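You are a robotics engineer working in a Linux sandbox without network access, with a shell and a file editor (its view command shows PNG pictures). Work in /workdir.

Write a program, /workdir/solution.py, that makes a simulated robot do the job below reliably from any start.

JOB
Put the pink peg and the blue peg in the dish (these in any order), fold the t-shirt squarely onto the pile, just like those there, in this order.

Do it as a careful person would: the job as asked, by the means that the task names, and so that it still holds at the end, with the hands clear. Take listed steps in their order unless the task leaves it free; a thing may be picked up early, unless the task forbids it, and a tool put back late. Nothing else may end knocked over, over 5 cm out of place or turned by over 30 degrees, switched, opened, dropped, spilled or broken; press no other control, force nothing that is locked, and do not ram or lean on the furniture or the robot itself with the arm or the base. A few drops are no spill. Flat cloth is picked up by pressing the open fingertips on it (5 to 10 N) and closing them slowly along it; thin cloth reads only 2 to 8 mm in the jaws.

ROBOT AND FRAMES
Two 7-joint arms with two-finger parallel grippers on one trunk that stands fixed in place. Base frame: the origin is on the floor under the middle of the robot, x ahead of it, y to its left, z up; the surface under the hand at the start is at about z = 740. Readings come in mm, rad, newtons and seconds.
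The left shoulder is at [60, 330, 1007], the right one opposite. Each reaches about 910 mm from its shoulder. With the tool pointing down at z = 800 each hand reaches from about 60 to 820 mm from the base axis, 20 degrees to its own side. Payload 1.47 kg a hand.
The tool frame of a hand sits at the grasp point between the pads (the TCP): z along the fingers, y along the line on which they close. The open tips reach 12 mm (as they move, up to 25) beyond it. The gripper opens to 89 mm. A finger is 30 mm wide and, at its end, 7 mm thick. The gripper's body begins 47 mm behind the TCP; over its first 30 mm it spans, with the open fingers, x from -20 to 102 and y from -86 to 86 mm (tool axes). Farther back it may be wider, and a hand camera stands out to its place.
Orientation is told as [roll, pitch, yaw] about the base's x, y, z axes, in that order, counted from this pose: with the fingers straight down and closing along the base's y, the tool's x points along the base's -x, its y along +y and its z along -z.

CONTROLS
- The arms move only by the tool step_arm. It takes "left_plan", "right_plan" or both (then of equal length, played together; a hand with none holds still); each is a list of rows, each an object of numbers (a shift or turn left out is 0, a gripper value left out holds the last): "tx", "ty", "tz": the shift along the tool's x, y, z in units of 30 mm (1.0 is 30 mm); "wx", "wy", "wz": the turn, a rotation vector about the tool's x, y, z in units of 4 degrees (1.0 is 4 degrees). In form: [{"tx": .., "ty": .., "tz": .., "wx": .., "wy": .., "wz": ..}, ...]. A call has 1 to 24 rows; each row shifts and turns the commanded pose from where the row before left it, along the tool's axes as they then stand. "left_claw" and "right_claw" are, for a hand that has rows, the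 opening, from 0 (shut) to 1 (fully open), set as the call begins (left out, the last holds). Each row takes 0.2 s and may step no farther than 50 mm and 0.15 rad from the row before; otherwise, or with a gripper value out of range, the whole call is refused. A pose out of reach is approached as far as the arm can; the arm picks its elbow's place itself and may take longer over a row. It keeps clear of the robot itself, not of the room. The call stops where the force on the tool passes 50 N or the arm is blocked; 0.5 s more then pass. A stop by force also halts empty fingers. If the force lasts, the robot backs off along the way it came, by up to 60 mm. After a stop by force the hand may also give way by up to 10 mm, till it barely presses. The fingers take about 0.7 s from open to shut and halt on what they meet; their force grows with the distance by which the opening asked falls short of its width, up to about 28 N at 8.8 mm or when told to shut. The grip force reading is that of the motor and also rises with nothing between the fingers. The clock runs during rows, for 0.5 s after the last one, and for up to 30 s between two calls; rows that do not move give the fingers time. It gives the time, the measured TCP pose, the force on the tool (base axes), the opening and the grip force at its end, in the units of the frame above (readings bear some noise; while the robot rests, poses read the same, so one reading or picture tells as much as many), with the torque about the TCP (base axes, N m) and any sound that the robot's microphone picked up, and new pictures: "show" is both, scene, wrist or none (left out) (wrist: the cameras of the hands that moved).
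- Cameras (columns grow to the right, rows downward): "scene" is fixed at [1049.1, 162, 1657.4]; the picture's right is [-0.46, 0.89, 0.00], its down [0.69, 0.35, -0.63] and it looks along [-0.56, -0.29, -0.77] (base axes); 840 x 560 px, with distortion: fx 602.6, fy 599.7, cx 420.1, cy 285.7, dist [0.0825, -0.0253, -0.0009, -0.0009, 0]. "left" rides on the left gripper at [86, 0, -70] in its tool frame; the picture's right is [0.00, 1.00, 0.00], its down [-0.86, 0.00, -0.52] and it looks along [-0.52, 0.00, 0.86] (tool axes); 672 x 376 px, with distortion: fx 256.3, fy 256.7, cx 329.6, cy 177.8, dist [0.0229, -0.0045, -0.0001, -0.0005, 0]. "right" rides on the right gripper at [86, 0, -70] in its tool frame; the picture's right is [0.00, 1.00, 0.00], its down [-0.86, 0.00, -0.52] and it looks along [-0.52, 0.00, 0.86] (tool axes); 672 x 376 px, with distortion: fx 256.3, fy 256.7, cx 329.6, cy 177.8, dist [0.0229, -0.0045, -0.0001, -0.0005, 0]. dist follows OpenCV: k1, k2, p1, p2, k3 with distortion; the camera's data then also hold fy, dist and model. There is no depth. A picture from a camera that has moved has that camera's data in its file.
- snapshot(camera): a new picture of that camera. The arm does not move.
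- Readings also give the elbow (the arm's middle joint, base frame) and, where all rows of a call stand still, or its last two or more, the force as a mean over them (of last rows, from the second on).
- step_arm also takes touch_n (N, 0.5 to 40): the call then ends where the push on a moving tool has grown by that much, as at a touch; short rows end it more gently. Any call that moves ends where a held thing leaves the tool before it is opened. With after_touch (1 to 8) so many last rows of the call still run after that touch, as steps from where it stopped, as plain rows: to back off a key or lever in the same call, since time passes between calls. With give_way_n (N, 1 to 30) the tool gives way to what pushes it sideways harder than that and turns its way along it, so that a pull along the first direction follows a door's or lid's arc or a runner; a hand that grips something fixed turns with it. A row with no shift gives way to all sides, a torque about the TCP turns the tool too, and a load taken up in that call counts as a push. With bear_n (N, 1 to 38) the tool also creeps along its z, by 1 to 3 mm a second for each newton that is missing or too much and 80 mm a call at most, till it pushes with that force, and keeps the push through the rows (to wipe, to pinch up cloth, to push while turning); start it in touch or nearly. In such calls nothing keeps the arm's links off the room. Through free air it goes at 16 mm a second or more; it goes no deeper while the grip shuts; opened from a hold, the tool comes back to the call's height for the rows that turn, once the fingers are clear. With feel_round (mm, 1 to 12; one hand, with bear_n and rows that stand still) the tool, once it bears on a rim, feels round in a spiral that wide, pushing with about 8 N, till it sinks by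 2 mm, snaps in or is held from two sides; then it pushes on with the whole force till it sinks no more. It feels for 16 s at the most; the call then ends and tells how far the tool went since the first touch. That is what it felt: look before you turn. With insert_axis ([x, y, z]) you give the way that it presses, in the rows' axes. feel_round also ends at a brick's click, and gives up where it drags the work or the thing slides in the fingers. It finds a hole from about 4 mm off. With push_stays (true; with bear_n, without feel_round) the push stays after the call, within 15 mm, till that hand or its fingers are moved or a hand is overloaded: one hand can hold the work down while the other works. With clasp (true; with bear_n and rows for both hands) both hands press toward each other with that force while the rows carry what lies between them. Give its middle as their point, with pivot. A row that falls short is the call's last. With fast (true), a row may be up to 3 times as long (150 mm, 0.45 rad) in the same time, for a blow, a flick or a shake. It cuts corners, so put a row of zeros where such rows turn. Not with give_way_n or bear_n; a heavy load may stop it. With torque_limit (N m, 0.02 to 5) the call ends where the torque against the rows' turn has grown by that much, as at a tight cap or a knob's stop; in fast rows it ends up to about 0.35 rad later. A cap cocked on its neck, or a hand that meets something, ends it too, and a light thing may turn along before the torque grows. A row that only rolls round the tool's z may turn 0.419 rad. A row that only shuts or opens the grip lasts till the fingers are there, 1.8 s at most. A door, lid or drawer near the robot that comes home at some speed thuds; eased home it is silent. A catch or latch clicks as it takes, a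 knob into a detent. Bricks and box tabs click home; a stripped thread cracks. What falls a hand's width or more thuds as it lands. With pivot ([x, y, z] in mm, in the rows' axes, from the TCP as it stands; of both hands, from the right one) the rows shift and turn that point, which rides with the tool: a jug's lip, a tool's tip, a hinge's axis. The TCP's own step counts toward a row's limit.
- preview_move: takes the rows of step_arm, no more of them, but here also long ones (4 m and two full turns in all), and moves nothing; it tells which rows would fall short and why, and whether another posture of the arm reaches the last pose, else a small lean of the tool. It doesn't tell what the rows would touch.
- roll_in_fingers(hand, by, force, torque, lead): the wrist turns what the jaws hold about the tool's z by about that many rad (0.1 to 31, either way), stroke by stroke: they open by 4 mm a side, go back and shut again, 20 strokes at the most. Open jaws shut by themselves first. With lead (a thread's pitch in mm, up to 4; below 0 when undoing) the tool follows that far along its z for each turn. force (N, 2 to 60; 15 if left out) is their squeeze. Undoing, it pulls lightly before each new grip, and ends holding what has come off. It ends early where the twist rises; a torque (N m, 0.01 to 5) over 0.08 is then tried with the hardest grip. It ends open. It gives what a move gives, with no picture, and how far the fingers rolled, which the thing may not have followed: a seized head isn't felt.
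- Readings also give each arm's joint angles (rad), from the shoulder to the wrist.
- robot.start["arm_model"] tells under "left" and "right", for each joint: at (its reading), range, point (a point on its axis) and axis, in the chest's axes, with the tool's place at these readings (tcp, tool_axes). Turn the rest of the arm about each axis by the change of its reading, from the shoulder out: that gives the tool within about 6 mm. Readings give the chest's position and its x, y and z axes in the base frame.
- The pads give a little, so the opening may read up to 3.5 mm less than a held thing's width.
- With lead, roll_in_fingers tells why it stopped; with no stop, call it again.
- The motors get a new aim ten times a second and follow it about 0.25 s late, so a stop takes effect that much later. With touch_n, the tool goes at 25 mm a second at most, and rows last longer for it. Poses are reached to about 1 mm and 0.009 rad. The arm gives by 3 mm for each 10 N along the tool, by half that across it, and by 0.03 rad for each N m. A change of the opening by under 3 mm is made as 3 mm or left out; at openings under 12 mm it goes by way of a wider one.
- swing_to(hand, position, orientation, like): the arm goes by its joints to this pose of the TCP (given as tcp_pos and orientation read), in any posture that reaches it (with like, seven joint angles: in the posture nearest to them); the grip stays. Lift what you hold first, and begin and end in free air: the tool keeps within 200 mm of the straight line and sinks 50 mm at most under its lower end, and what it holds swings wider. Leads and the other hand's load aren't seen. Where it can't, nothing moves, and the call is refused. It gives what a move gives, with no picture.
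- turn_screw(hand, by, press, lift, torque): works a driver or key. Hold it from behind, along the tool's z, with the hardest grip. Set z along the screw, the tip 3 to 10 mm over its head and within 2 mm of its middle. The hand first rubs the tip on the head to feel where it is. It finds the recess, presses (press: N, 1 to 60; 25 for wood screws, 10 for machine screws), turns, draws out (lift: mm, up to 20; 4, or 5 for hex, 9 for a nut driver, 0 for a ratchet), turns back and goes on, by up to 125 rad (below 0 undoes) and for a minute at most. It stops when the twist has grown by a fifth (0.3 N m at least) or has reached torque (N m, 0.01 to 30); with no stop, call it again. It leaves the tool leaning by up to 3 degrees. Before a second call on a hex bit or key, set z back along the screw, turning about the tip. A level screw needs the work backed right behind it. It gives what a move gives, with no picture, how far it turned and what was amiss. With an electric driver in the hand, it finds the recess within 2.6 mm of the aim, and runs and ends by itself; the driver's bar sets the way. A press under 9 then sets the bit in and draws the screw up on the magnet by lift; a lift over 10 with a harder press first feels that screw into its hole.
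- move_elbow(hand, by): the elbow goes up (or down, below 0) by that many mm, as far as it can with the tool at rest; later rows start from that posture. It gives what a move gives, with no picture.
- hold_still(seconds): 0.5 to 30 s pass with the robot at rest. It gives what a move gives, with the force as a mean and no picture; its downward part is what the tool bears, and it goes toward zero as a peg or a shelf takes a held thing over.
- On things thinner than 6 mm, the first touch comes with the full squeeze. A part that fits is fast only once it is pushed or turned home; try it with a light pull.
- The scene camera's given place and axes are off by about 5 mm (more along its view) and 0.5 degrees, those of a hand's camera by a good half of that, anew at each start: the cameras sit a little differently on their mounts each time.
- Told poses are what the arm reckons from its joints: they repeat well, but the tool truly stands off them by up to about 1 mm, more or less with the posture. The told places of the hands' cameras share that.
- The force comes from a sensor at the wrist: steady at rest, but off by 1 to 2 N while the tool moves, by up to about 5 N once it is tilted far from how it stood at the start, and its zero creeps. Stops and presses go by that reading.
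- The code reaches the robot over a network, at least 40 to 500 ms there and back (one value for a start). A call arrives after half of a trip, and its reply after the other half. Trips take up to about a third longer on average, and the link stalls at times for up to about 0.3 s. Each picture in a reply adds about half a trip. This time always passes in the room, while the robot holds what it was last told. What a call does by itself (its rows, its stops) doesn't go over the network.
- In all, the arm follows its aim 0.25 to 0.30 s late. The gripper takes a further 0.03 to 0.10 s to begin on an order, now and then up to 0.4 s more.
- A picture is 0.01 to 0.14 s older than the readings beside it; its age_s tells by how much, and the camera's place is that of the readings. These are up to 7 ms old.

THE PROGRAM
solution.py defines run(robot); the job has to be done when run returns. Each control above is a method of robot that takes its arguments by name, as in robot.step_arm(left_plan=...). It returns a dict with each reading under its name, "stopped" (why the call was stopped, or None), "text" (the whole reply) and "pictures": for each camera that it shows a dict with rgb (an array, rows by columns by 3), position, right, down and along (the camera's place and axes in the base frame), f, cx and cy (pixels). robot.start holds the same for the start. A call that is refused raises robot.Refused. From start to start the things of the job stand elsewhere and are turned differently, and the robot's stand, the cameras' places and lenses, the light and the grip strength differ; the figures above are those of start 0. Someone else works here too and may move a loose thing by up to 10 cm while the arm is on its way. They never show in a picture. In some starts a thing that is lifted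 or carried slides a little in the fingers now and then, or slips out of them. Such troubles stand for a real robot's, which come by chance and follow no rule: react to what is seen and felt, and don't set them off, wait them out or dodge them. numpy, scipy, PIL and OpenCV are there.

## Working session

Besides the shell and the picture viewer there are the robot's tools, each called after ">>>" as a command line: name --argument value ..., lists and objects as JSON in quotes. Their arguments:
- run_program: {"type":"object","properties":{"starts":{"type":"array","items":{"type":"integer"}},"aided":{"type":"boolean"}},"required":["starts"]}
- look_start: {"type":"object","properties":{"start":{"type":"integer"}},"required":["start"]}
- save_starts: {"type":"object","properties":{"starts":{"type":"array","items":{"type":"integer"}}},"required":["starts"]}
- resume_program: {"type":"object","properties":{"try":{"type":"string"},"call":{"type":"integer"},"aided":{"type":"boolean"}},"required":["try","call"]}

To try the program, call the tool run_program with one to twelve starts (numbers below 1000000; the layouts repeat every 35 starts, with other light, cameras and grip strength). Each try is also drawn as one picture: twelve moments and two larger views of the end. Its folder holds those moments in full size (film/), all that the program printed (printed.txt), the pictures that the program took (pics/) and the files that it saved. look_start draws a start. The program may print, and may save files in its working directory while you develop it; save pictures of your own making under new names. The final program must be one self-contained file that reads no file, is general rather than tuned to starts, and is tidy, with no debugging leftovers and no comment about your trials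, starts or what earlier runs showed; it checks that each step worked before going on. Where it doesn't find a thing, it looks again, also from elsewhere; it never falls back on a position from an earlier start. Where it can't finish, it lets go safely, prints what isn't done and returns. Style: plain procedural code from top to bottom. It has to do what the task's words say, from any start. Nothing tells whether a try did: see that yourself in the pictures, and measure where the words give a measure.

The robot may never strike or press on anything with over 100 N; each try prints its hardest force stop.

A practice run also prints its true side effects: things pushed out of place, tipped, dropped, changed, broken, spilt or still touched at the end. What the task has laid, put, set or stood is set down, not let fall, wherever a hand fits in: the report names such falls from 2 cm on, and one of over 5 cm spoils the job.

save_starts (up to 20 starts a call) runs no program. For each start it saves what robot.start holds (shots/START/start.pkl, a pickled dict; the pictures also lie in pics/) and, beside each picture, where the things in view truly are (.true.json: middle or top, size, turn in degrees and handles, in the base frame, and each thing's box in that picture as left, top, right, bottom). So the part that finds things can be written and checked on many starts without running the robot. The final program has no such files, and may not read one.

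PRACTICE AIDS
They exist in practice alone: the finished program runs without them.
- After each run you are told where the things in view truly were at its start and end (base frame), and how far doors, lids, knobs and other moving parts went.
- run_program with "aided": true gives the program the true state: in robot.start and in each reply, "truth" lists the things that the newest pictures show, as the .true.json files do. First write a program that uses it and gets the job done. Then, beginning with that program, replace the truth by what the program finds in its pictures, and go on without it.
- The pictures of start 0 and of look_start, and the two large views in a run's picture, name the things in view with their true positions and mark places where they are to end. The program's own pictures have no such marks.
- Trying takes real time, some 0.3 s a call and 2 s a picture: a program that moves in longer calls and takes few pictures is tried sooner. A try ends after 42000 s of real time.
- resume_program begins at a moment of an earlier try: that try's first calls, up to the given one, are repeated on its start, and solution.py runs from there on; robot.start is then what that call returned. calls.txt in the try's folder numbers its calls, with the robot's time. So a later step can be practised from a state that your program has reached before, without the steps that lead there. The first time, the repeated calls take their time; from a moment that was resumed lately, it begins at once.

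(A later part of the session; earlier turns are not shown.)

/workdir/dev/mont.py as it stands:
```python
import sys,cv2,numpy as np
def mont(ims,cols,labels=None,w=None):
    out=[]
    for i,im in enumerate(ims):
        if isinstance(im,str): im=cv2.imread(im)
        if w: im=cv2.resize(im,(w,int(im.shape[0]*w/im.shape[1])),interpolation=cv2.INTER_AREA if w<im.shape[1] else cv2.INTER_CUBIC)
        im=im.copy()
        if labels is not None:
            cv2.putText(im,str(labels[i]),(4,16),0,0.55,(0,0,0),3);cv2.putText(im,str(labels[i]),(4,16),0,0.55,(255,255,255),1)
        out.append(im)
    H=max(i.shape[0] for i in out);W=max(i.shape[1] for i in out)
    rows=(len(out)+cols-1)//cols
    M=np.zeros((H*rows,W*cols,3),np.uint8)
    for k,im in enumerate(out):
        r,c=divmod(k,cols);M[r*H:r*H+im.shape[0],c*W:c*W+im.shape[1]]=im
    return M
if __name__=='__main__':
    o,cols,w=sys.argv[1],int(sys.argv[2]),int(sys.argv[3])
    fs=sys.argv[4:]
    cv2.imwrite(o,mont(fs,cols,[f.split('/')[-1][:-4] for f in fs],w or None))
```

```bash
cd /workdir && cat src/d_cloth.py
```

```text
# ---------------------------------------------------------------- handling cloth

def tips_of(hand):
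    pose = pose_of(hand)
    return pose[:3] + tool_axes(pose[3], pose[4:])[:, 2] * tip_reach(opening_of(hand))


def holds_cloth(hands):
    return all(opening_of(hand) > 0.8 for hand in hands)


def pinch_pose(hand, xy, floor, heading, opening):
    """The pose for a pinch, turned from the heading where that spares the hand much leaning."""
    poses = {turn: tips_at(hand, xy, floor, heading + turn, opening, level=True) for turn in range(-40, 41, 10)}
    strain = lambda pose: max(length(pose[4:]) - 20, 0) + max(overreach(hand, pose), 0)
    return poses[min(poses, key=lambda turn: abs(turn) / 2 + strain(poses[turn]))]


def pinch(grips, opening=44.0, floor=TABLE, thick=15.0):
    """Pinches the cloth; grips gives each hand's place and heading. True if every hand holds some."""
    lowest = {hand: pinch_pose(hand, xy, floor, heading, opening) for hand, (xy, heading) in grips.items()}
    for hand in BOTH:
        if hand not in grips:
            park(hand)
    for hand in sorted(grips, key=lambda hand: -pose_of(hand)[2]):
        approach(hand, lowest[hand])
    move({hand: [higher(hand, pose, thick + 45), higher(hand, pose, thick)] for hand, pose in lowest.items()},
         step=35, opening=opening)
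    if now["reading"]["stopped"]:
        return False
    for hand, pose in lowest.items():
        feel_down(hand, raised(pose, -6))
    lift(grips, -2)
    set_jaws(grips, 0)
    return holds_cloth(grips)


def carry(routes, headings=None, **options):
    """Takes the fingertips through the points (x, y, z) of each hand's route."""
    headings = headings or {hand: pose_of(hand)[3] for hand in routes}
    return move({hand: [tips_at(hand, point[:2], point[2], headings[hand]) for point in route]
                 for hand, route in routes.items()}, **options)


def let_go(hands, onward=(0, 0), opening=34.0):
    """Opens, strokes the pinched edge flat along `onward` and rises."""
    set_jaws(hands, opening)
    stroke = np.array([*onward, 3, 0, 0, 0])
    move({hand: [higher(hand, pose_of(hand) + share * stroke, by) for share, by in ((1, 0), (1.3, 40), (1.3, 115))]
          for hand in hands}, step=40)


def gable(hand, goal, rest):
    """The route that turns a pinched edge over and lays it at the goal, `rest` above the table."""
    begin = tips_of(hand)[:2]
    peak = 0.4 * length(goal - begin)
    return np.array([[*(begin + share * (goal - begin)), TABLE + rest + height * peak]
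                     for share, height in ((0.1, 0.4), (0.4, 0.95), (0.6, 0.95), (0.88, 0.42), (1, 0))])


# ---------------------------------------------------------------- measuring the shirt

def place_in(frame, along, across):
    """A frame is an origin and an angle; `along` runs from the collar toward the hem, `across` to the left."""
    return frame[0] + along * unit(frame[1]) + across * unit(frame[1] + 90)


def seen_from(frame, points):
    return (np.asarray(points) - frame[0]) @ np.array([unit(frame[1]), unit(frame[1] + 90)]).T


def side_routes(frame, stations):
    """Routes for both hands from stations (along, half their distance, height)."""
    return {hand: [[*place_in(frame, along, side * half), z] for along, half, z in stations]
            for hand, side in OUTWARD.items()}


def side_headings(frame):
    return {hand: frame[1] + 90 * side for hand, side in OUTWARD.items()}


def spans(points, axis, stations):
    """The outline's least and greatest coordinate on `axis` at each station of the other axis."""
    bands = [points[np.abs(points[:, 1 - axis] - station) < 3, axis] for station in stations]
    return np.array([(band.min(), band.max()) if len(band) else (0, 0) for band in bands])


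def side_edge(frame, outline, side, stations):
    """How far out the outline reaches on that side (1 left, -1 right) at each station along the frame."""
    return side * spans(seen_from(frame, outline), 1, stations)[:, max(side, 0)]


def ends_of(frame, outline):
    """Where the outline begins along the frame, and where the middle part of its other end lies."""
    points = seen_from(frame, outline)
    return points[:, 0].min(), np.median(spans(points, 0, np.linspace(-70, 70, 9))[:, 1])


def shifted(frame, stations, offsets):
    """The frame moved onto the line that best fits the sideways offsets at these stations."""
    slope, offset = stats.theilslopes(offsets, stations, method="joint")[:2]
    return place_in(frame, 0, offset), frame[1] + np.degrees(np.arctan(slope))


def centred(frame, outline, first, last):
    """The frame moved onto the outline's middle line between two stations along it."""
    stations = np.linspace(first, last, 15)
    for _ in range(2):
        frame = shifted(frame, stations, spans(seen_from(frame, outline), 1, stations).mean(axis=1))
    return frame


def outermost(outline, direction):
    return outline[np.argmax(outline @ unit(direction))]


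def far_corners(outline):
    """The two points of the outline that lie farthest apart, the left one first."""
    hull = cv2.convexHull(outline.astype(np.float32))[:, 0]
    gaps = np.linalg.norm(hull[:, None] - hull, axis=2)
    ends = hull[list(np.unravel_index(gaps.argmax(), gaps.shape))].astype(float)
    return ends[np.argsort(-ends @ unit(110))]


def corner_grip(hand, outline, corner, inset):
    """The place just inside a corner of the outline, and a heading as nearly along the corner as the arm allows."""
    near = outline[np.linalg.norm(outline - corner, axis=1) < 35]
    pointing = bearing(corner - near.mean(axis=0))
    xy = corner - inset * unit(pointing)
    arm = bearing(xy - SHOULDER[hand][:2])
    turn = wrap(pointing - arm - 40) + 40
    if reach_to(hand, xy) > 725 and abs(turn) < 90:
        freedom = np.interp(reach_to(hand, xy), [725, 770], [60, 25])
        turn = np.clip(turn, -freedom, freedom)
    return xy, arm + turn


def see_shirt(shot, z=TABLE + 5):
    for patch in patches(shot, "red", z, 15000):
        if not patch["cut"]:
            return patch
    return None


def find_shirt(hint):
    """The shirt's outline, or None."""
    shirt = search(see_shirt, hint)
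    dump(now["tag"], hint)  #dev
    return None if shirt is None else shirt["outline"]


def gap_to(box, points):
    """The distance of points from a box-shaped thing (below 0 inside it)."""
    beyond = np.abs(seen_from((box["middle"], box["axis"]), points)) - [box["long"] / 2, box["short"] / 2]
    return np.linalg.norm(np.maximum(beyond, 0), axis=-1) + np.minimum(beyond.max(axis=-1), 0)


def choose_frame(pile, dish, room, grips):
    """Where work has most room between the other things while both hands reach it.

    `room` lists points (along, across, clearance) and `grips` points (along, across, reach) of the left half.
    """
    room = np.array([(along, side * across, need) for side in (1, -1) for along, across, need in room])
    origins = np.array([(x, y) for x in range(400, 600, 10) for y in range(-400, 700, 10)], float)
    origins = origins[(origins[:, 1] - pile["middle"][1]) * (dish["middle"][1] - pile["middle"][1]) > 0]
    mat = np.mean(list(now["mat"].values()) or [dish["middle"]], axis=0)
    excess = lambda values: (np.maximum(values, 0) ** 2).sum(axis=1)
    choices = []
    for angle in range(-25, 26, 5):
        axes = np.array([unit(angle), unit(angle + 90)])
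        spots = origins[:, None] + room[:, :2] @ axes
        cost = 0.1 * angle ** 2 + 0.001 * origins[:, 1] ** 2 + 0.01 * (origins[:, 0] - 450) ** 2
        cost += excess(room[:, 2] + 15 - gap_to(pile, spots)) + excess(room[:, 2] - gap_to(dish, spots))
        cost += 0.02 * excess(80 - np.linalg.norm(spots - mat, axis=2)) + excess(NEAR_LIMIT - spots[..., 0])
        for hand, side in OUTWARD.items():
            spots = origins[:, None] + (np.array(grips)[:, :2] * [1, side]) @ axes
            reach = np.linalg.norm(spots - SHOULDER[hand][:2], axis=2)
            cost += 0.3 * (excess(reach - np.array(grips)[:, 2]) + excess(200 - reach))
        choices.append((cost.min(), origins[cost.argmin()], angle))
    note("FRAME", *min(choices, key=lambda choice: choice[0]))  #dev
    return min(choices, key=lambda choice: choice[0])[1:]


def choose_frames(pile, dish):
    """The places for laying the shirt down by its sleeves and by its hem."""
    body = [(along, across, 22) for along in range(-100, 151, 50) for across in (30, 95, 160)]
    hands = [(along, 240, 25) for along in (-135, -95, -55)]
    ends = [(-215, 60, 20), (-185, 150, 20), (-95, 235, 40), (-35, 195, 25), (225, 30, 22), (225, 95, 22), (215, 160, 50)]
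    return (choose_frame(pile, dish, body + hands + [(150, 160, 45)], [(150, 140, 725), (290, 230, 790), (-100, 230, 725)]),
            choose_frame(pile, dish, body + ends, [(205, 150, 735), (220, 60, 760), (-240, 140, 760)]))
```

```bash
cd /workdir && cat src/e_shirt.py; cat mk.sh
```

```text
# ---------------------------------------------------------------- spreading the shirt

def reach_to(hand, xy):
    return length(np.asarray(xy)[:2] - SHOULDER[hand][:2])


def draw_sleeve_over(outline, sleeve, dish):
    """Draws the left sleeve out of the heap, to where the left hand reaches it. Gives the shirt's new place."""
    hand = "left" if reach_to("left", sleeve) < 660 else "right"
    xy, pointing = corner_grip(hand, outline, sleeve, INSET)
    goal = np.array([570, min(max(-30, xy[1] + 230), dish["outline"][:, 1].min() - 110)])
    if pinch({hand: (xy, pointing)}, 36):
        carry({hand: [[*(xy + [0, 30]), TABLE + 100], [max(xy[0], 620), (xy[1] + goal[1]) / 2, TABLE + 110],
                      [*(goal + [10, -60]), TABLE + 50], [*goal, TABLE + 8]]})
    let_go([hand], (0, 15), opening=40)
    return goal - [-40, 160]


def draw_taut(frame, half):
    """Moves the hands apart till the cloth pulls at them. Gives half their distance then."""
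    across = np.append(unit(frame[1] + 90), 0)
    tension = lambda: (force_on("right") - force_on("left")) @ across / 2
    slack = tension()
    while holds_cloth(BOTH) and half < 270 and tension() < slack + 1.0:
        stride = 15 if tension() < slack + 0.35 and half < 210 else 7
        move({hand: pose_of(hand) + [*(side * stride * across), 0, 0, 0] for hand, side in OUTWARD.items()})
        half += stride
    note("HALF", half)  #dev
    return half - 6


def spread_by_sleeves(frame, outline):
    """Hangs the shirt from its sleeves and lays it down toward the robot, so that its hem lies open."""
    sleeves = dict(zip(BOTH, far_corners(outline)))
    note("SLEEVES", *sleeves.values())  #dev
    if pinch({hand: corner_grip(hand, outline, sleeve, INSET + 4 * (hand == "right")) for hand, sleeve in sleeves.items()}, 36):
        frame = place_in(frame, 0, -10), frame[1]
        left, right = (tips_of(hand)[:2] for hand in BOTH)
        half, middle = min(length(left - right) / 2, 185), (left + right) / 2
        legs = [side_routes((middle, bearing(left - right) - 90), [(0, half, TABLE + 170)]),
                side_routes(((middle + place_in(frame, 150, 0)) / 2, frame[1]), [(0, half, TABLE + 400)]),
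                side_routes(frame, [(150, 185, TABLE + 410)])]
        carry({hand: [leg[hand][0] for leg in legs] for hand in BOTH}, side_headings(frame))
        half = draw_taut(frame, 185)
        carry(side_routes(frame, [(along, half, TABLE + height)
                                  for along, height in ((290, 370), (240, 290), (-25, 80), (-100, 12))]), side_headings(frame))
    let_go(BOTH, opening=40)


def see_hem(frame, outline):
    """A frame at the middle of the hem if that lies open at the far end, else None."""
    for turn in (0, 25, -25):
        left, right = (outermost(outline, frame[1] + turn + 45 * side) for side in (1, -1))
        hem = (left + right) / 2, bearing(left - right) - 90
        points = seen_from(hem, outline)
        edge = spans(points, 0, np.linspace(-130, 130, 14))[:, 1]
        widths = np.ptp(spans(points, 1, [-30, -60, -90]), axis=1)
        note("HEM", hem[0], hem[1], length(left - right), np.ptp(edge), widths)  #dev
        if (270 < length(left - right) < 350 and np.ptp(edge) < 30 and (np.abs(widths - 315) < 40).all()
                and points[:, 0].min() < -245):
            return hem
    return None


def spread_by_hem(frame, outline, hem):
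    """Hangs the shirt from its hem and lays it down away from the robot."""
    half = np.ptp(spans(seen_from(hem, outline), 1, [-20])) / 2 - 20
    edges = spans(seen_from(hem, outline), 0, [half, -half])[:, 1]
    grips, headings = {}, side_headings(frame)
    for (hand, side), edge in zip(OUTWARD.items(), edges):
        nearest = place_in(frame, -240, side * half) - SHOULDER[hand][:2]
        if side * (headings[hand] - bearing(nearest)) > 175:
            headings[hand] -= 180 * side
        grips[hand] = place_in(hem, edge - 10, side * half), headings[hand] + hem[1] - frame[1]
    if pinch(grips, 40):
        body = -np.median(spans(seen_from(hem, outline), 0, np.linspace(-70, 70, 9))[:, 0])
        legs = lambda frame, stations: side_routes(frame, [(along, half + 2, TABLE + height) for along, height in stations])
        if body > 340:
            carry(legs(hem, [(-110, 150), (-300, 360), (-380, 450)]))
        else:
            carry(legs(hem, [(-110, 150), (40 - body, body - 35), (10 - body, body), (30 - body, 450)]))
        carry(legs(frame, [(-240, 450), (-228, 405), (140, 45), (200, 10)]), headings)
    let_go(BOTH, 20 * unit(frame[1]))


def flat_frame(frame, outline):
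    """The shirt's own frame if it lies spread out, its origin midway between collar and hem; else None."""
    frame = see_hem(frame, outline)
    if frame is None:
        return None
    frame = centred(frame, outline, -220, -25)
    collar, hem = ends_of(frame, outline)
    widths = np.ptp(spans(seen_from(frame, outline), 1, np.linspace(hem - 220, hem - 25, 8)), axis=1)
    note("FLAT", frame[0], frame[1], hem - collar, widths)  #dev
    if hem - collar < 395 or np.abs(widths - 320).max() > 25:
        return None
    return place_in(frame, (collar + hem) / 2, 0), frame[1]


def collar_is_flat(frame, outline):
    """True if both tips of the collar stand out from the outline."""
    neck = spans(seen_from(frame, outline), 0, np.arange(-60, 61, 6))[:, 0]
    note("NECK", neck[:5].min() - neck[10], neck[-5:].min() - neck[10])  #dev
    return max(neck[:5].min(), neck[-5:].min()) < neck[10] - 4


def spread_shirt(pile, dish):
    """Gives the frame and the outline of the shirt once it lies flat, or None."""
    by_sleeves, by_hem = choose_frames(pile, dish)
    frame, hint = by_hem, (700, pile["middle"][1] - 80)
    now["tag"] = "heap"  #dev
    for attempt in range(7):
        outline = find_shirt(hint)
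        if outline is None:
            return None
        flat, hem = flat_frame(frame, outline), see_hem(frame, outline)
        if flat is not None and (collar_is_flat(flat, outline) or attempt >= 4):
            return flat, outline
        if hem is not None:
            frame, hint = by_hem, by_hem[0]
            spread_by_hem(frame, outline, hem)
            now["tag"] = "flat"  #dev
        elif reach_to("left", far_corners(outline)[0]) > 720 or length(np.subtract(*far_corners(outline))) < 290:
            hint = draw_sleeve_over(outline, far_corners(outline)[0], dish)
            now["tag"] = "drag"  #dev
        else:
            frame, hint = by_sleeves, by_sleeves[0]
            spread_by_sleeves(frame, outline)
            now["tag"] = "F"  #dev
    return None


# ---------------------------------------------------------------- folding

def crease_seen(hand, frame, side):
    """How far out the hand's camera sees the crease beside the chest, or None."""
    cloth = patches(picture(hand), "red", TABLE + 8, 5000)
    dump("held", frame[0])  #dev
    if not cloth:
        return None
    edge = side_edge(frame, np.vstack([part["outline"] for part in cloth]), side, np.arange(-160, -30, 10))
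    edge = edge[(edge > 65) & (edge < 135)]
    note("HELD", side, edge.astype(int))  #dev
    return np.median(edge) if len(edge) > 4 else None


def fold_in(frame, side, grip, goal, opening, rest, crease=None):
    """Pinches the shirt's side at `grip` (along, across) and turns it over onto `goal`.

    With `crease`, the hand looks just before it lands and draws on till the crease lies that far out.
    """
    grip, goal = (place_in(frame, along, side * across) for along, across in (grip, goal))
    inward = -side * unit(frame[1] + 90)
    hand = min(BOTH, key=lambda hand: max(reach_to(hand, grip), reach_to(hand, goal) - 70, 690) - side * OUTWARD[hand])
    done = pinch({hand: (grip, frame[1])}, opening, thick=25)
    if done:
        route = gable(hand, goal, rest)
        if crease:
            carry({hand: route[:-1]}, step=35)
            route, seen = route[-1:], crease_seen(hand, frame, side)
            if seen is not None:
                route[0, :2] += np.clip(2 * (seen - 5 - crease), -10, 45) * inward
        carry({hand: route}, step=35)
        done = holds_cloth([hand])
    let_go([hand], 8 * inward, 30)
    return done


def side_grip(frame, outline, side, alongs, inset, things):
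    """The outermost place (along, across) inside that side's edge where the fingers are clear of the things."""
    edge = np.convolve(side_edge(frame, outline, side, alongs), np.ones(5) / 5, "valid")
    places = [(along, out - inset - extra) for along, out in zip(alongs[2:], edge) for extra in range(0, 60, 4)]
    room = lambda place: min(gap_to(thing, place_in(frame, place[0], side * place[1])) for thing in things)
    return np.array(max(places, key=lambda place: place[1] + 3 * min(0, room(place) - 45)))


def fold_side(frame, outline, side, things):
    """Folds a side onto the back, the sleeve and then the hem's corner. Gives the new frame and outline, or None."""
    collar, hem = ends_of(frame, outline)
    by_sleeve, by_hem = np.arange(collar + 80, collar + 165, 4), np.arange(hem - 90, hem - 8, 4)
    stations, misses = np.linspace(-30, 180, 15), 0
    for _ in range(5):
        inset, opening = (8, 24) if misses == 0 else (12, 36)
        if side_edge(frame, outline, side, by_sleeve).max() > 125:
            grip = side_grip(frame, outline, side, by_sleeve, inset, things)
            goal = grip[0], 2 * (CREASE + 8 - 3 * side) - grip[1] + opening / 2
            done = fold_in(frame, side, grip, goal, opening, 20, CREASE)
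            now["tag"] = "side" + "rl"[side > 0] + "2"  #dev
        elif side_edge(frame, outline, side, by_hem).max() > 117:
            grip = side_grip(frame, outline, side, by_hem, inset + 4, things)
            goal = hem - 22, 2 * (HEM_CREASE - 6 * side) - grip[1] + opening / 2
            done = fold_in(frame, side, grip, goal, opening + 10, 11)
            now["tag"] = "side" + "rl"[side > 0] + "3"  #dev
        else:
            return frame, outline
        misses = 0 if done else misses + 1
        before, outline = outline, find_shirt(frame[0])
        if outline is None:
            break
        moved = side_edge(frame, outline, -side, stations) - side_edge(frame, before, -side, stations)
        frame = shifted(frame, stations, -side * moved)
        note("SIDE", side, now["tag"][-1], done, grip, frame[0], frame[1], *[side_edge(frame, outline, s, np.linspace(-180, 180, 7)).astype(int) for s in (1, -1)], true("red t-shirt").get("top_z"))  #dev
    return None


def turn_hem_over(frame, outline, inset):
    """Turns the hem's half of the strip over toward the collar, its middle onto the chest's middle line."""
    collar, hem = ends_of(frame, outline)
    right, left = np.median(spans(seen_from(frame, outline), 1, [hem - 15, hem - 25, hem - 35]), axis=0)
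    half = np.clip((left - right) / 2 - 22, 54, 65)
    places = [(left + right) / 2 + side * half for side in (1, -1)]
    edges = spans(seen_from(frame, outline), 0, places)[:, 1] - inset
    note("STRIP", frame[0], frame[1], collar, hem, left, right, edges)  #dev
    if pinch({hand: (place_in(frame, edge, across), frame[1] + 90 * OUTWARD[hand])
              for hand, edge, across in zip(BOTH, edges, places)}, thick=25):
        carry({hand: gable(hand, place_in(frame, 2 * (collar + FOLD_AT) - edge, OUTWARD[hand] * half), 12)
               for hand, edge in zip(BOTH, edges)}, step=35)
    let_go(BOTH, -20 * unit(frame[1]))


def fold_in_half(frame, outline):
    """Folds the strip into a packet. Gives its frame and outline, or None."""
    for inset in (10, 18, 26):
        collar = ends_of(frame, outline)[0]
        frame = centred(frame, outline, collar + 50, collar + FOLD_AT)
        turn_hem_over(frame, outline, inset)
        now["tag"] = "fold"  #dev
        outline = find_shirt(place_in(frame, -80, 0))
        if outline is None:
            return None
        if np.ptp(ends_of(frame, outline)) < 270:
            return frame, outline
    return None


# ---------------------------------------------------------------- onto the pile

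def find_pile(hint):
    pile = search(see_pile, hint)
    return pile and (see_pile(look(pile["middle"], 400)) or pile)


def pile_frame(pile):
    """The pile's frame; `along` runs away from the robot, toward the collars."""
    return pile["middle"], wrap(2 * pile["axis"]) / 2


def laying_routes(frame, size):
    """Routes that lower a hanging packet onto the frame's far end and lay it down toward the robot."""
    return side_routes(frame, [(along - size / 2, GRIP_HALF, PILE_TOP + height) for along, height in
                               ((size + 25, 245), (size + 25, 200), (size - 30, 165), (72, 50), (22, 20))])


def shortfall(frame, size):
    """How far to the left of the frame the packet would have to lie for the left hand to lay it there."""
    for aside in range(0, 200, 5):
        route = laying_routes((place_in(frame, 0, aside), frame[1]), size)["left"]
        if all(overreach("left", tips_at("left", point[:2], point[2], frame[1] + 90)) <= 0 for point in route):
            break
    return aside


def slide_pile(frame, by):
    """Slides the pile that far to the left along the table, with both fingertips against its lowest shirt."""
    side = -np.sign(by)
    heading, lean = frame[1] + 90 * side, -side * 20 * unit(frame[1] + 90)

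    def pose(across, height):
        tips = np.array([*place_in(frame, 0, across), TABLE + height])
        return make_pose("right", tips - tool_axes(heading, lean)[:, 2] * tip_reach(FULL_OPENING), heading, lean)

    touch = side * (PILE_WIDTH / 2 + 10)
    park("left")
    approach("right", pose(touch + 35 * side, 10))
    move({"right": pose(touch + 35 * side, 45)}, opening=FULL_OPENING)
    move({"right": [pose(touch + 35 * side, 10), pose(touch + by, 10)]}, step=8, touch_n=15)
    move({"right": [pose(touch + by + 30 * side, 14), pose(touch + by + 45 * side, 140)]}, step=30)


def lay_on_pile(frame, outline, goal, floor):
    """Lifts the packet by its fold and lays it on the pile toward the robot, its collar up. True if it was held.

    On the table the fold is the packet's far end, on the pile its near end.
    """
    near, far = seen_from(frame, outline)[:, 0].min(), seen_from(frame, outline)[:, 0].max()
    frame = centred(frame, outline, near + 45, far - 35)
    way, points = 1 if floor == TABLE else -1, seen_from(frame, outline)
    edges = spans(points, 0, [GRIP_HALF, -GRIP_HALF])[:, max(way, 0)]
    size = (way * (edges.mean() - points[:, 0])).max() - (0 if floor == TABLE else 16)
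    note("PACKET", frame[0], frame[1], size, np.ptp(spans(points, 1, np.linspace(near + 40, far - 15, 5)), axis=1), "PILE", *goal, true("folded yellow t-shirt").get("centre"), true("folded yellow t-shirt").get("yaw"))  #dev
    done = pinch({hand: (place_in(frame, edge - 12 * way, side * GRIP_HALF), frame[1] + 90 * side)
                  for (hand, side), edge in zip(OUTWARD.items(), edges)}, floor=floor, thick=45)
    if done:
        routes = laying_routes(goal, size)
        carry(side_routes(frame, [(edges.mean() - 60 * way, GRIP_HALF, floor + 160),
                                  (edges.mean() - 100 * way, GRIP_HALF, PILE_TOP + 260)]), step=35)
        carry({hand: route[:1] for hand, route in routes.items()}, side_headings(goal), step=30)
        call("hold_still", seconds=0.5)
        carry({hand: route[1:] for hand, route in routes.items()}, side_headings(goal), step=30)
    let_go(BOTH, -20 * unit(goal[1]), 44)
    return done


def misfit(frame):
    """The packet's outline on the pile, and by how much its edges (near, far, right, left) stand beyond the pile's."""
    shirt = see_shirt(look(frame[0], 400), PILE_TOP + 10)
    dump("pile", frame[0])  #dev
    if shirt is None:
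        return None, np.full(4, np.inf)
    points = seen_from(frame, shirt["outline"])
    sides = spans(points, 1, np.linspace(-80, 60, 8))
    note("END", points.min(axis=0), points.max(axis=0), *sides.T.astype(int), true("red t-shirt").get("top_z"), true("folded yellow t-shirt").get("centre"), true("folded yellow t-shirt").get("yaw"))  #dev
    ends = np.array([-points[:, 0].min(), points[:, 0].max()]) - PILE_LENGTH / 2
    return shirt["outline"], np.append(ends, np.median(sides, axis=0) * [-1, 1] - PILE_WIDTH / 2)


def put_on_pile(frame, outline, pile):
    """True once the packet is seen lying squarely on the pile."""
    home = pile_frame(pile)
    if shortfall(home, 216) > 5:
        slide_pile(home, shortfall(home, 216) + 10)
    for _ in range(3):
        pile = find_pile(pile["middle"])
        if pile is None:
            return False
        goal = pile_frame(pile)
        now["tag"] = "fold"  #dev
        if lay_on_pile(frame, outline, goal, TABLE):
            break
        outline = find_shirt(place_in(frame, -80, 0))
        if outline is None:
            return False
    outline, beyond = misfit(goal)
    if outline is not None and 14 < max(abs(beyond[0] - beyond[1]), abs(beyond[2] - beyond[3])) / 2 < 50:
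        lay_on_pile(goal, outline, goal, PILE_TOP)
        outline, beyond = misfit(goal)
    astray = seen_from(goal, home[0])[1]
    if astray < -15:
        slide_pile(goal, astray)
        misfit(home)  #dev
    return np.abs(beyond).max() < 25


def fold_shirt_onto_pile():
    """Gives None when done, else the step that failed."""
    dish, pile = search(see_dish, now["dish"]), find_pile((480, -400))
    if pile is None or dish is None:
        return "finding the pile and the dish"
    shirt = spread_shirt(pile, dish)
    if shirt is None:
        return "spreading it"
    for side in (-1, 1):
        shirt = fold_side(*shirt, side, (pile, dish))
        if shirt is None:
            return "folding its sides in"
    shirt = fold_in_half(*shirt)
    if shirt is None:
        return "folding it in half"
    return None if put_on_pile(*shirt, pile) else "laying it squarely on the pile"


def run(robot):
    now.update(robot=robot, reading=robot.start, dish=np.array([480.0, 400.0]), mat={})
    now.update(n=0, truth={t["name"]: t for t in robot.start.get("truth") or []})  #dev
    for colour, aside in (("pink", 13.5), ("blue", -13.5)):
        if not put_peg_in_dish(colour, aside):
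            print(f"Not done: the {colour} peg is not in the dish.")
    failed = fold_shirt_onto_pile()
    if failed:
        print(f"Not done: the t-shirt is not folded onto the pile; {failed} failed.")
    for hand in BOTH:
        park(hand)
#!/bin/bash
cd /workdir; ./build.sh src/a_motion.py src/b_see.py src/c_pegs.py src/d_cloth.py src/e_shirt.py
```

View /workdir/start0/pics/000_scene.png

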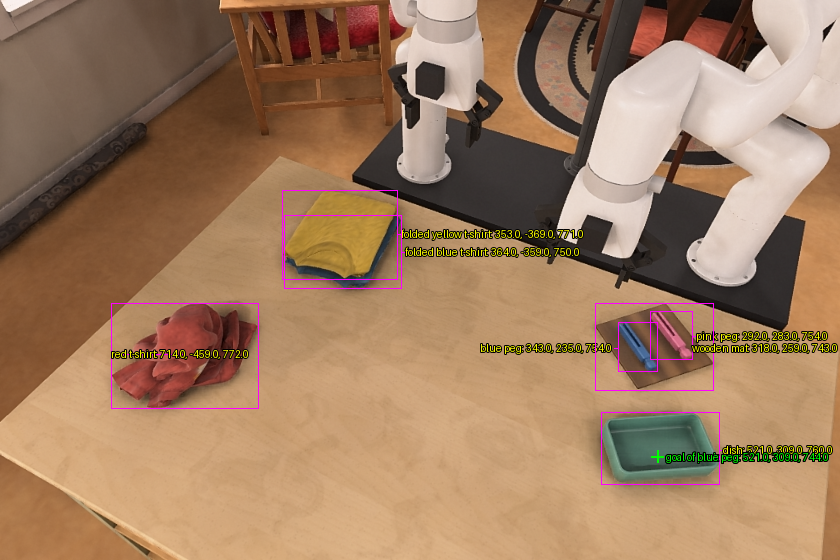

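```bash
cd /workdir && cat dev/sidev.py dev/endv.py; rm -f viz/a.jpg; python dev/sidev.py 014 2 4 13 16; ls runs | tail -14
```

```text
import sys,glob;sys.path.insert(0,'/workdir/dev')
from mont import *
run=sys.argv[1]; ims=[];lab=[]
for s in sys.argv[2:]:
    im=cv2.imread(sorted(glob.glob(f'/workdir/runs/{run}_start{s}/film/*.png'))[-1]); I=im.astype(int)
    m=((I[...,2]-I[...,1]>55)&(I[...,2]-I[...,0]>55)&(I[...,0]-I[...,1]>-15)).astype('u1')
    m[:im.shape[0]//6]=0
    n,l,st,ce=cv2.connectedComponentsWithStats(cv2.morphologyEx(m,cv2.MORPH_CLOSE,np.ones((5,5)))); k=1+st[1:,4].argmax(); cx,cy=map(int,ce[k])
    r=im.shape[1]//11
    im=cv2.copyMakeBorder(im,r,r,r,r,0)[cy:cy+2*r,cx:cx+2*r]
    ims.append(cv2.resize(im,(400,400),interpolation=cv2.INTER_CUBIC));lab.append(s)
cv2.imwrite('/workdir/viz/a.jpg',mont(ims,4,lab,400))
import sys,glob,json;sys.path.insert(0,'/workdir/dev')
from mont import *
run=sys.argv[1]; ims=[];lab=[]
for s in sys.argv[2:]:
    fs=sorted(glob.glob(f'/workdir/runs/{run}_start{s}/pics/*.png'))
    im=cv2.imread(fs[-1]); m=(im[...,2].astype(int)-im[...,1]>55)&(im[...,2].astype(int)-im[...,0]>55)&(im[...,0].astype(int)-im[...,1]>-22)
    ys,xs=np.nonzero(m); cx,cy=int(np.median(xs)),int(np.median(ys))
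    im=cv2.copyMakeBorder(im,120,120,120,120,0)[cy+20:cy+220,cx+20:cx+220]
    ims.append(cv2.resize(im,None,fx=2.4,fy=2.4,interpolation=cv2.INTER_CUBIC));lab.append(s)
cv2.imwrite('/workdir/viz/a.jpg',mont(ims,4,lab,360))
013_start8
013_start9
014_start1
014_start13
014_start14
014_start16
014_start19
014_start2
014_start24
014_start33
014_start4
014_start6
014_start7
014_start9
```

View /workdir/viz/a.jpg

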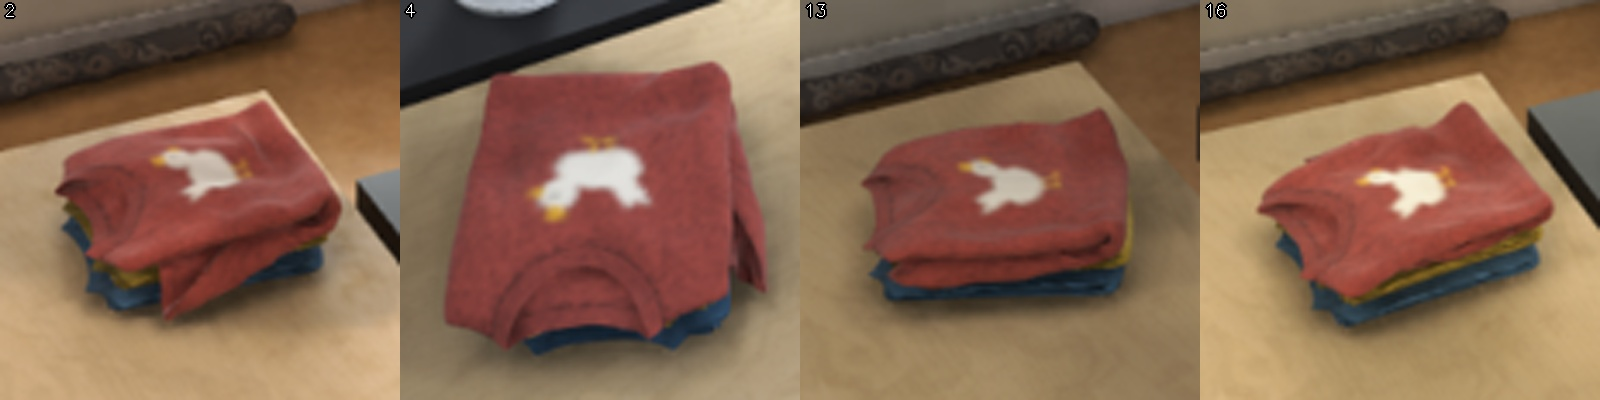

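```bash
cd /workdir && cat dev/sheet.py; cat dev/mont.py; for s in 2 4 13 16 1 7; do echo == $s; ls runs/014_start$s/x_*| xargs -n1 basename | tr '\n' ' '; echo; grep -E "^(SIDE|HELD|STRIP|PACKET|END|FLAT)" runs/014_start$s/log.txt | cut -c1-220; done
```

```text
import sys,glob,os;sys.path.insert(0,'/workdir/dev')
from mont import *
# sheet.py out run w cols tags starts...
out,run,w,cols,tags=sys.argv[1],sys.argv[2],int(sys.argv[3]),int(sys.argv[4]),sys.argv[5].split(',')
starts=sys.argv[6:] or sorted([d.split('start')[-1] for d in glob.glob(f'/workdir/runs/{run}_start*')],key=int)
ims=[];lab=[]
for s in starts:
    for t in tags:
        f=sorted(glob.glob(f'/workdir/runs/{run}_start{s}/x_{t}*.png'))
        ims.append(cv2.imread(f[0]) if f else np.zeros((320,330,3),'u1'));lab.append(f'{s} {t}')
cv2.imwrite(f'/workdir/viz/{out}.jpg',mont(ims,cols,lab,w))
import sys,cv2,numpy as np
def mont(ims,cols,labels=None,w=None):
    out=[]
    for i,im in enumerate(ims):
        if isinstance(im,str): im=cv2.imread(im)
        if w: im=cv2.resize(im,(w,int(im.shape[0]*w/im.shape[1])),interpolation=cv2.INTER_AREA if w<im.shape[1] else cv2.INTER_CUBIC)
        im=im.copy()
        if labels is not None:
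            cv2.putText(im,str(labels[i]),(4,16),0,0.55,(0,0,0),3);cv2.putText(im,str(labels[i]),(4,16),0,0.55,(255,255,255),1)
        out.append(im)
    H=max(i.shape[0] for i in out);W=max(i.shape[1] for i in out)
    rows=(len(out)+cols-1)//cols
    M=np.zeros((H*rows,W*cols,3),np.uint8)
    for k,im in enumerate(out):
        r,c=divmod(k,cols);M[r*H:r*H+im.shape[0],c*W:c*W+im.shape[1]]=im
    return M
if __name__=='__main__':
    o,cols,w=sys.argv[1],int(sys.argv[2]),int(sys.argv[3])
    fs=sys.argv[4:]
    cv2.imwrite(o,mont(fs,cols,[f.split('/')[-1][:-4] for f in fs],w or None))
== 2
x_F_03.png x_drag_02.png x_flat_04.png x_fold_10.png x_heap_01.png x_held_05.png x_held_08.png x_pile_11.png x_sidel2_09.png x_sider2_06.png x_sider3_07.png 
FLAT [634.3, -64.0] -17.9 304.6 [316.9, 317.5, 316.9, 317.5, 319.4, 318.1, 316.9, 314.4]
FLAT [706.1, -80.2] -10.1 429.9 [321.6, 319.7, 320.9, 319.7, 321.6, 319.3, 319.7, 319.0]
HELD -1 [107, 107, 107, 107, 107, 106, 105, 104, 106, 105, 104, 104, 103]
SIDE -1 2 True [-95.0, 181.8] [497.0, -43.0] -10.1 [117, 187, 188, 159, 160, 160, 159] [88, 89, 90, 90, 113, 143, 136] 774.0
SIDE -1 3 True [165.0, 143.4] [496.9, -43.4] -10.1 [116, 187, 191, 160, 159, 159, 159] [89, 91, 92, 90, 87, 83, 76] 773.0
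HELD 1 [103, 104, 105, 104, 106, 105, 105, 105, 104, 104, 102, 103, 104]
SIDE 1 2 True [-87.3, 199.7] [496.9, -43.4] -10.1 [95, 97, 92, 92, 95, 100, 100] [89, 93, 94, 90, 87, 81, 76] 772.0
STRIP [496.9, -43.5] -11.0 -214.5 225.0 104.1 -72.1 [215.6, 216.4]
PACKET [499.2, -31.7] -9.8 218.5 [198.9, 201.6, 201.6, 197.6, 192.7] PILE [340.0, -438.0] -2.1 [340.0, -440.0, 771.0] -93.0
END [-118.7, -98.7] [112.6, 110.3] [-93, -92, -93, -94, -96, -97, -98, -97] [97, 97, 100, 103, 104, 106, 109, 110] 821.0 [340.0, -440.0, 771.0] -93.0
== 4
x_F_03.png x_drag_02.png x_flat_04.png x_fold_11.png x_heap_01.png x_held_05.png x_held_08.png x_pile_12.png x_sidel2_09.png x_sidel3_10.png x_sider2_06.png x_sider3_07.png 
FLAT [631.2, 62.0] -7.7 289.3 [321.0, 319.6, 317.3, 318.8, 319.3, 318.8, 313.4, 314.5]
FLAT [694.0, 60.7] -1.4 427.7 [320.1, 318.2, 320.1, 320.1, 318.2, 320.1, 320.2, 318.2]
HELD -1 [109, 109, 109, 108, 106, 106, 106, 107, 105, 105, 105, 105, 104]
SIDE -1 2 True [-97.9, 184.2] [485.1, 65.7] -1.4 [114, 203, 200, 160, 159, 159, 158] [94, 92, 91, 87, 98, 134, 137] 773.0
SIDE -1 3 True [163.9, 142.2] [485.1, 65.1] -0.2 [108, 202, 202, 158, 159, 159, 159] [91, 91, 91, 89, 84, 80, 78] 773.0
HELD 1 [100, 102, 102, 102, 102, 102, 102, 102, 104, 104, 104, 104, 106]
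SIDE 1 2 True [-96.9, 204.6] [485.1, 65.1] -0.2 [92, 94, 94, 100, 105, 111, 117] [91, 91, 91, 89, 82, 80, 76] 778.0
SIDE 1 3 True [207.0, 108.4] [485.1, 65.1] -0.2 [94, 96, 94, 92, 87, 73, 69] [91, 91, 91, 89, 82, 78, 74] 778.0
STRIP [485.1, 67.0] -0.0 -209.1 228.9 65.0 -75.0 [218.9, 218.9]
PACKET [485.0, 70.6] 4.1 209.8 [188.5, 190.8, 190.8, 190.5, 194.5] PILE [373.2, -331.9] -21.4 [374.0, -331.0, 771.0] -112.0
END [-113.0, -105.7] [122.9, 115.8] [-99, -99, -99, -102, -103, -103, -105, -105] [99, 98, 100, 104, 109, 114, 115, 113] 817.0 [374.0, -331.0, 771.0] -112.0
== 13
x_F_03.png x_drag_02.png x_flat_04.png x_fold_10.png x_heap_01.png x_held_05.png x_held_08.png x_pile_11.png x_sidel2_09.png x_sider2_06.png x_sider3_07.png 
FLAT [609.6, 16.4] -13.6 298.8 [356.1, 317.7, 317.7, 314.8, 313.3, 315.3, 316.2, 313.3]
FLAT [750.4, 64.9] 10.1 432.7 [319.7, 317.7, 318.3, 317.3, 315.7, 316.3, 315.4, 317.3]
HELD -1 [101, 103, 103, 105, 102, 103, 104, 104, 105, 105, 105, 106, 106]
SIDE -1 2 True [-120.4, 188.9] [543.4, 27.5] 10.1 [119, 188, 197, 159, 158, 158, 159] [90, 94, 98, 103, 110, 114, 119] 777.0
SIDE -1 3 True [198.4, 110.6] [543.8, 25.7] 10.0 [122, 190, 197, 159, 158, 158, 157] [88, 92, 97, 99, 96, 93, 88] 776.0
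HELD 1 [95, 95, 96, 96, 96, 96, 97, 97, 97, 97, 98, 98, 98]
SIDE 1 2 True [-104.9, 192.3] [543.8, 25.7] 10.0 [88, 92, 92, 95, 101, 105, 111] [89, 94, 98, 99, 97, 94, 88] 782.0
STRIP [544.3, 22.9] 9.2 -216.2 218.4 118.1 -81.2 [208.2, 209.4]
PACKET [549.5, -10.0] -0.0 213.0 [196.0, 202.0, 202.0, 202.0, 164.0] PILE [419.9, -333.7] -20.6 [417.0, -334.0, 771.0] -112.0
END [-108.1, -110.5] [118.9, 106.5] [-93, -96, -104, -107, -109, -110, -107, -104] [98, 103, 105, 106, 106, 105, 105, 106] 818.0 [417.0, -334.0, 771.0] -112.0
== 16
x_F_03.png x_drag_02.png x_flat_04.png x_fold_11.png x_heap_01.png x_held_05.png x_held_08.png x_pile_12.png x_sidel2_09.png x_sidel3_10.png x_sider2_06.png x_sider3_07.png 
FLAT [592.6, 35.5] -9.7 300.4 [318.9, 318.6, 317.0, 317.3, 319.3, 318.6, 314.7, 313.4]
FLAT [717.7, 115.2] 20.4 426.1 [321.4, 320.2, 320.2, 320.9, 320.2, 319.5, 318.4, 318.4]
HELD -1 [112, 112, 111, 110, 110, 110, 111, 112, 111, 111, 111, 112, 112]
SIDE -1 2 True [-97.1, 189.6] [519.2, 41.2] 20.4 [111, 185, 193, 160, 160, 160, 158] [82, 86, 81, 87, 101, 111, 119] 784.0
SIDE -1 3 True [191.1, 108.1] [519.8, 39.6] 18.4 [114, 183, 193, 160, 160, 159, 158] [87, 89, 88, 91, 89, 87, 79] 778.0
HELD 1 [103, 103, 103, 103, 103, 104, 103, 103, 103, 101, 100, 101, 102]
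SIDE 1 2 True [-57.5, 185.6] [519.8, 39.6] 18.7 [95, 93, 88, 90, 92, 107, 136] [84, 88, 88, 90, 90, 86, 79] 778.0
SIDE 1 3 True [167.5, 130.7] [520.3, 38.1] 14.7 [86, 87, 86, 88, 89, 86, 85] [94, 95, 92, 91, 90, 87, 80] 777.0
STRIP [520.6, 36.9] 15.9 -211.9 221.1 83.3 -79.9 [213.0, 206.2]
PACKET [524.5, 23.4] 10.6 211.3 [190.2, 193.4, 193.4, 193.0, 191.8] PILE [355.2, -295.6] 5.9 [361.0, -294.0, 771.0] -85.0
END [-122.0, -113.0] [122.1, 100.1] [-100, -100, -103, -107, -111, -112, -109, -103] [96, 96, 96, 96, 96, 98, 100, 98] 817.0 [361.0, -294.0, 771.0] -85.0
== 1
x_F_03.png x_drag_02.png x_flat_04.png x_fold_10.png x_heap_01.png x_held_05.png x_held_08.png x_pile_11.png x_sidel2_09.png x_sider2_06.png x_sider3_07.png 
FLAT [610.0, 17.3] 2.4 305.7 [336.3, 316.3, 316.3, 314.4, 314.4, 312.5, 310.5, 306.5]
FLAT [702.1, -21.3] 1.0 426.3 [318.1, 316.1, 316.1, 316.1, 316.1, 314.1, 314.1, 314.1]
HELD -1 [102, 102, 102, 100, 100, 101, 101, 99, 99, 99, 97, 100, 100]
SIDE -1 2 True [-101.1, 181.2] [492.0, -25.1] 1.0 [116, 189, 196, 159, 158, 156, 157] [93, 92, 93, 93, 104, 133, 154] 777.0
SIDE -1 3 True [179.1, 142.2] [492.0, -27.1] 1.0 [114, 191, 196, 159, 156, 156, 155] [89, 92, 91, 89, 86, 83, 76] 777.0
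HELD 1 [111, 111, 109, 105, 103, 105, 104, 104, 104, 104, 104, 106, 105]
SIDE 1 2 True [-79.1, 188.5] [492.0, -27.1] 1.0 [92, 89, 88, 91, 92, 94, 99] [89, 92, 91, 89, 86, 83, 76] 775.0
STRIP [492.0, -26.9] 1.5 -211.6 222.5 99.7 -78.0 [216.0, 212.6]
PACKET [492.1, -28.0] -1.1 211.0 [180.1, 184.1, 182.1, 186.1, 190.0] PILE [383.5, -434.3] 3.6 [385.0, -436.0, 771.0] -87.0
END [-108.2, -92.7] [120.3, 102.5] [-91, -92, -91, -90, -88, -89, -88, -87] [91, 92, 93, 95, 98, 97, 100, 100] 816.0 [385.0, -436.0, 771.0] -87.0
== 7
x_F_03.png x_drag_02.png x_flat_04.png x_fold_11.png x_heap_01.png x_held_05.png x_held_08.png x_pile_12.png x_sidel2_09.png x_sidel3_10.png x_sider2_06.png x_sider3_07.png 
FLAT [639.9, 33.1] -16.2 307.0 [322.8, 317.0, 317.8, 319.5, 320.9, 322.2, 319.8, 317.0]
FLAT [704.2, 61.5] -9.3 427.6 [324.5, 322.2, 322.9, 322.5, 322.2, 320.9, 321.6, 318.9]
HELD -1 [106, 107, 105, 105, 104, 104, 103, 101, 101, 102, 101, 102, 101]
SIDE -1 2 True [-73.8, 180.6] [497.4, 95.3] -9.3 [119, 198, 197, 161, 160, 160, 159] [91, 90, 86, 90, 104, 119, 146] 777.0
SIDE -1 3 True [167.8, 141.9] [497.5, 95.4] -8.3 [112, 197, 199, 162, 160, 159, 160] [88, 89, 85, 80, 77, 71, 66] 777.0
HELD 1 [100, 102, 101, 103, 102, 102, 103, 102, 102, 101, 101, 102, 100]
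SIDE 1 2 True [-92.4, 199.1] [497.5, 95.4] -8.3 [98, 100, 98, 97, 102, 109, 144] [88, 89, 85, 80, 77, 71, 65] 773.0
SIDE 1 3 True [191.6, 136.1] [496.7, 90.4] -9.4 [102, 105, 103, 97, 93, 88, 78] [84, 85, 83, 81, 77, 72, 62] 773.0
STRIP [498.1, 98.6] -10.2 -209.4 230.6 77.3 -65.8 [217.2, 222.5]
PACKET [498.1, 98.6] -9.5 210.3 [185.1, 191.4, 191.0, 188.7, 186.1] PILE [446.4, -279.3] -10.6 [449.0, -283.0, 771.0] -101.0
END [-109.8, -104.1] [117.6, 99.1] [-97, -99, -100, -102, -103, -102, -103, -103] [92, 94, 95, 95, 96, 98, 98, 97] 822.0 [449.0, -283.0, 771.0] -101.0
```

```bash
cd /workdir && rm -f viz/a.jpg; python dev/sheet.py a 014 300 6 flat,sider2,sider3,sidel2,sidel3,fold 2 4 13 7
```

```text
(no output)
```

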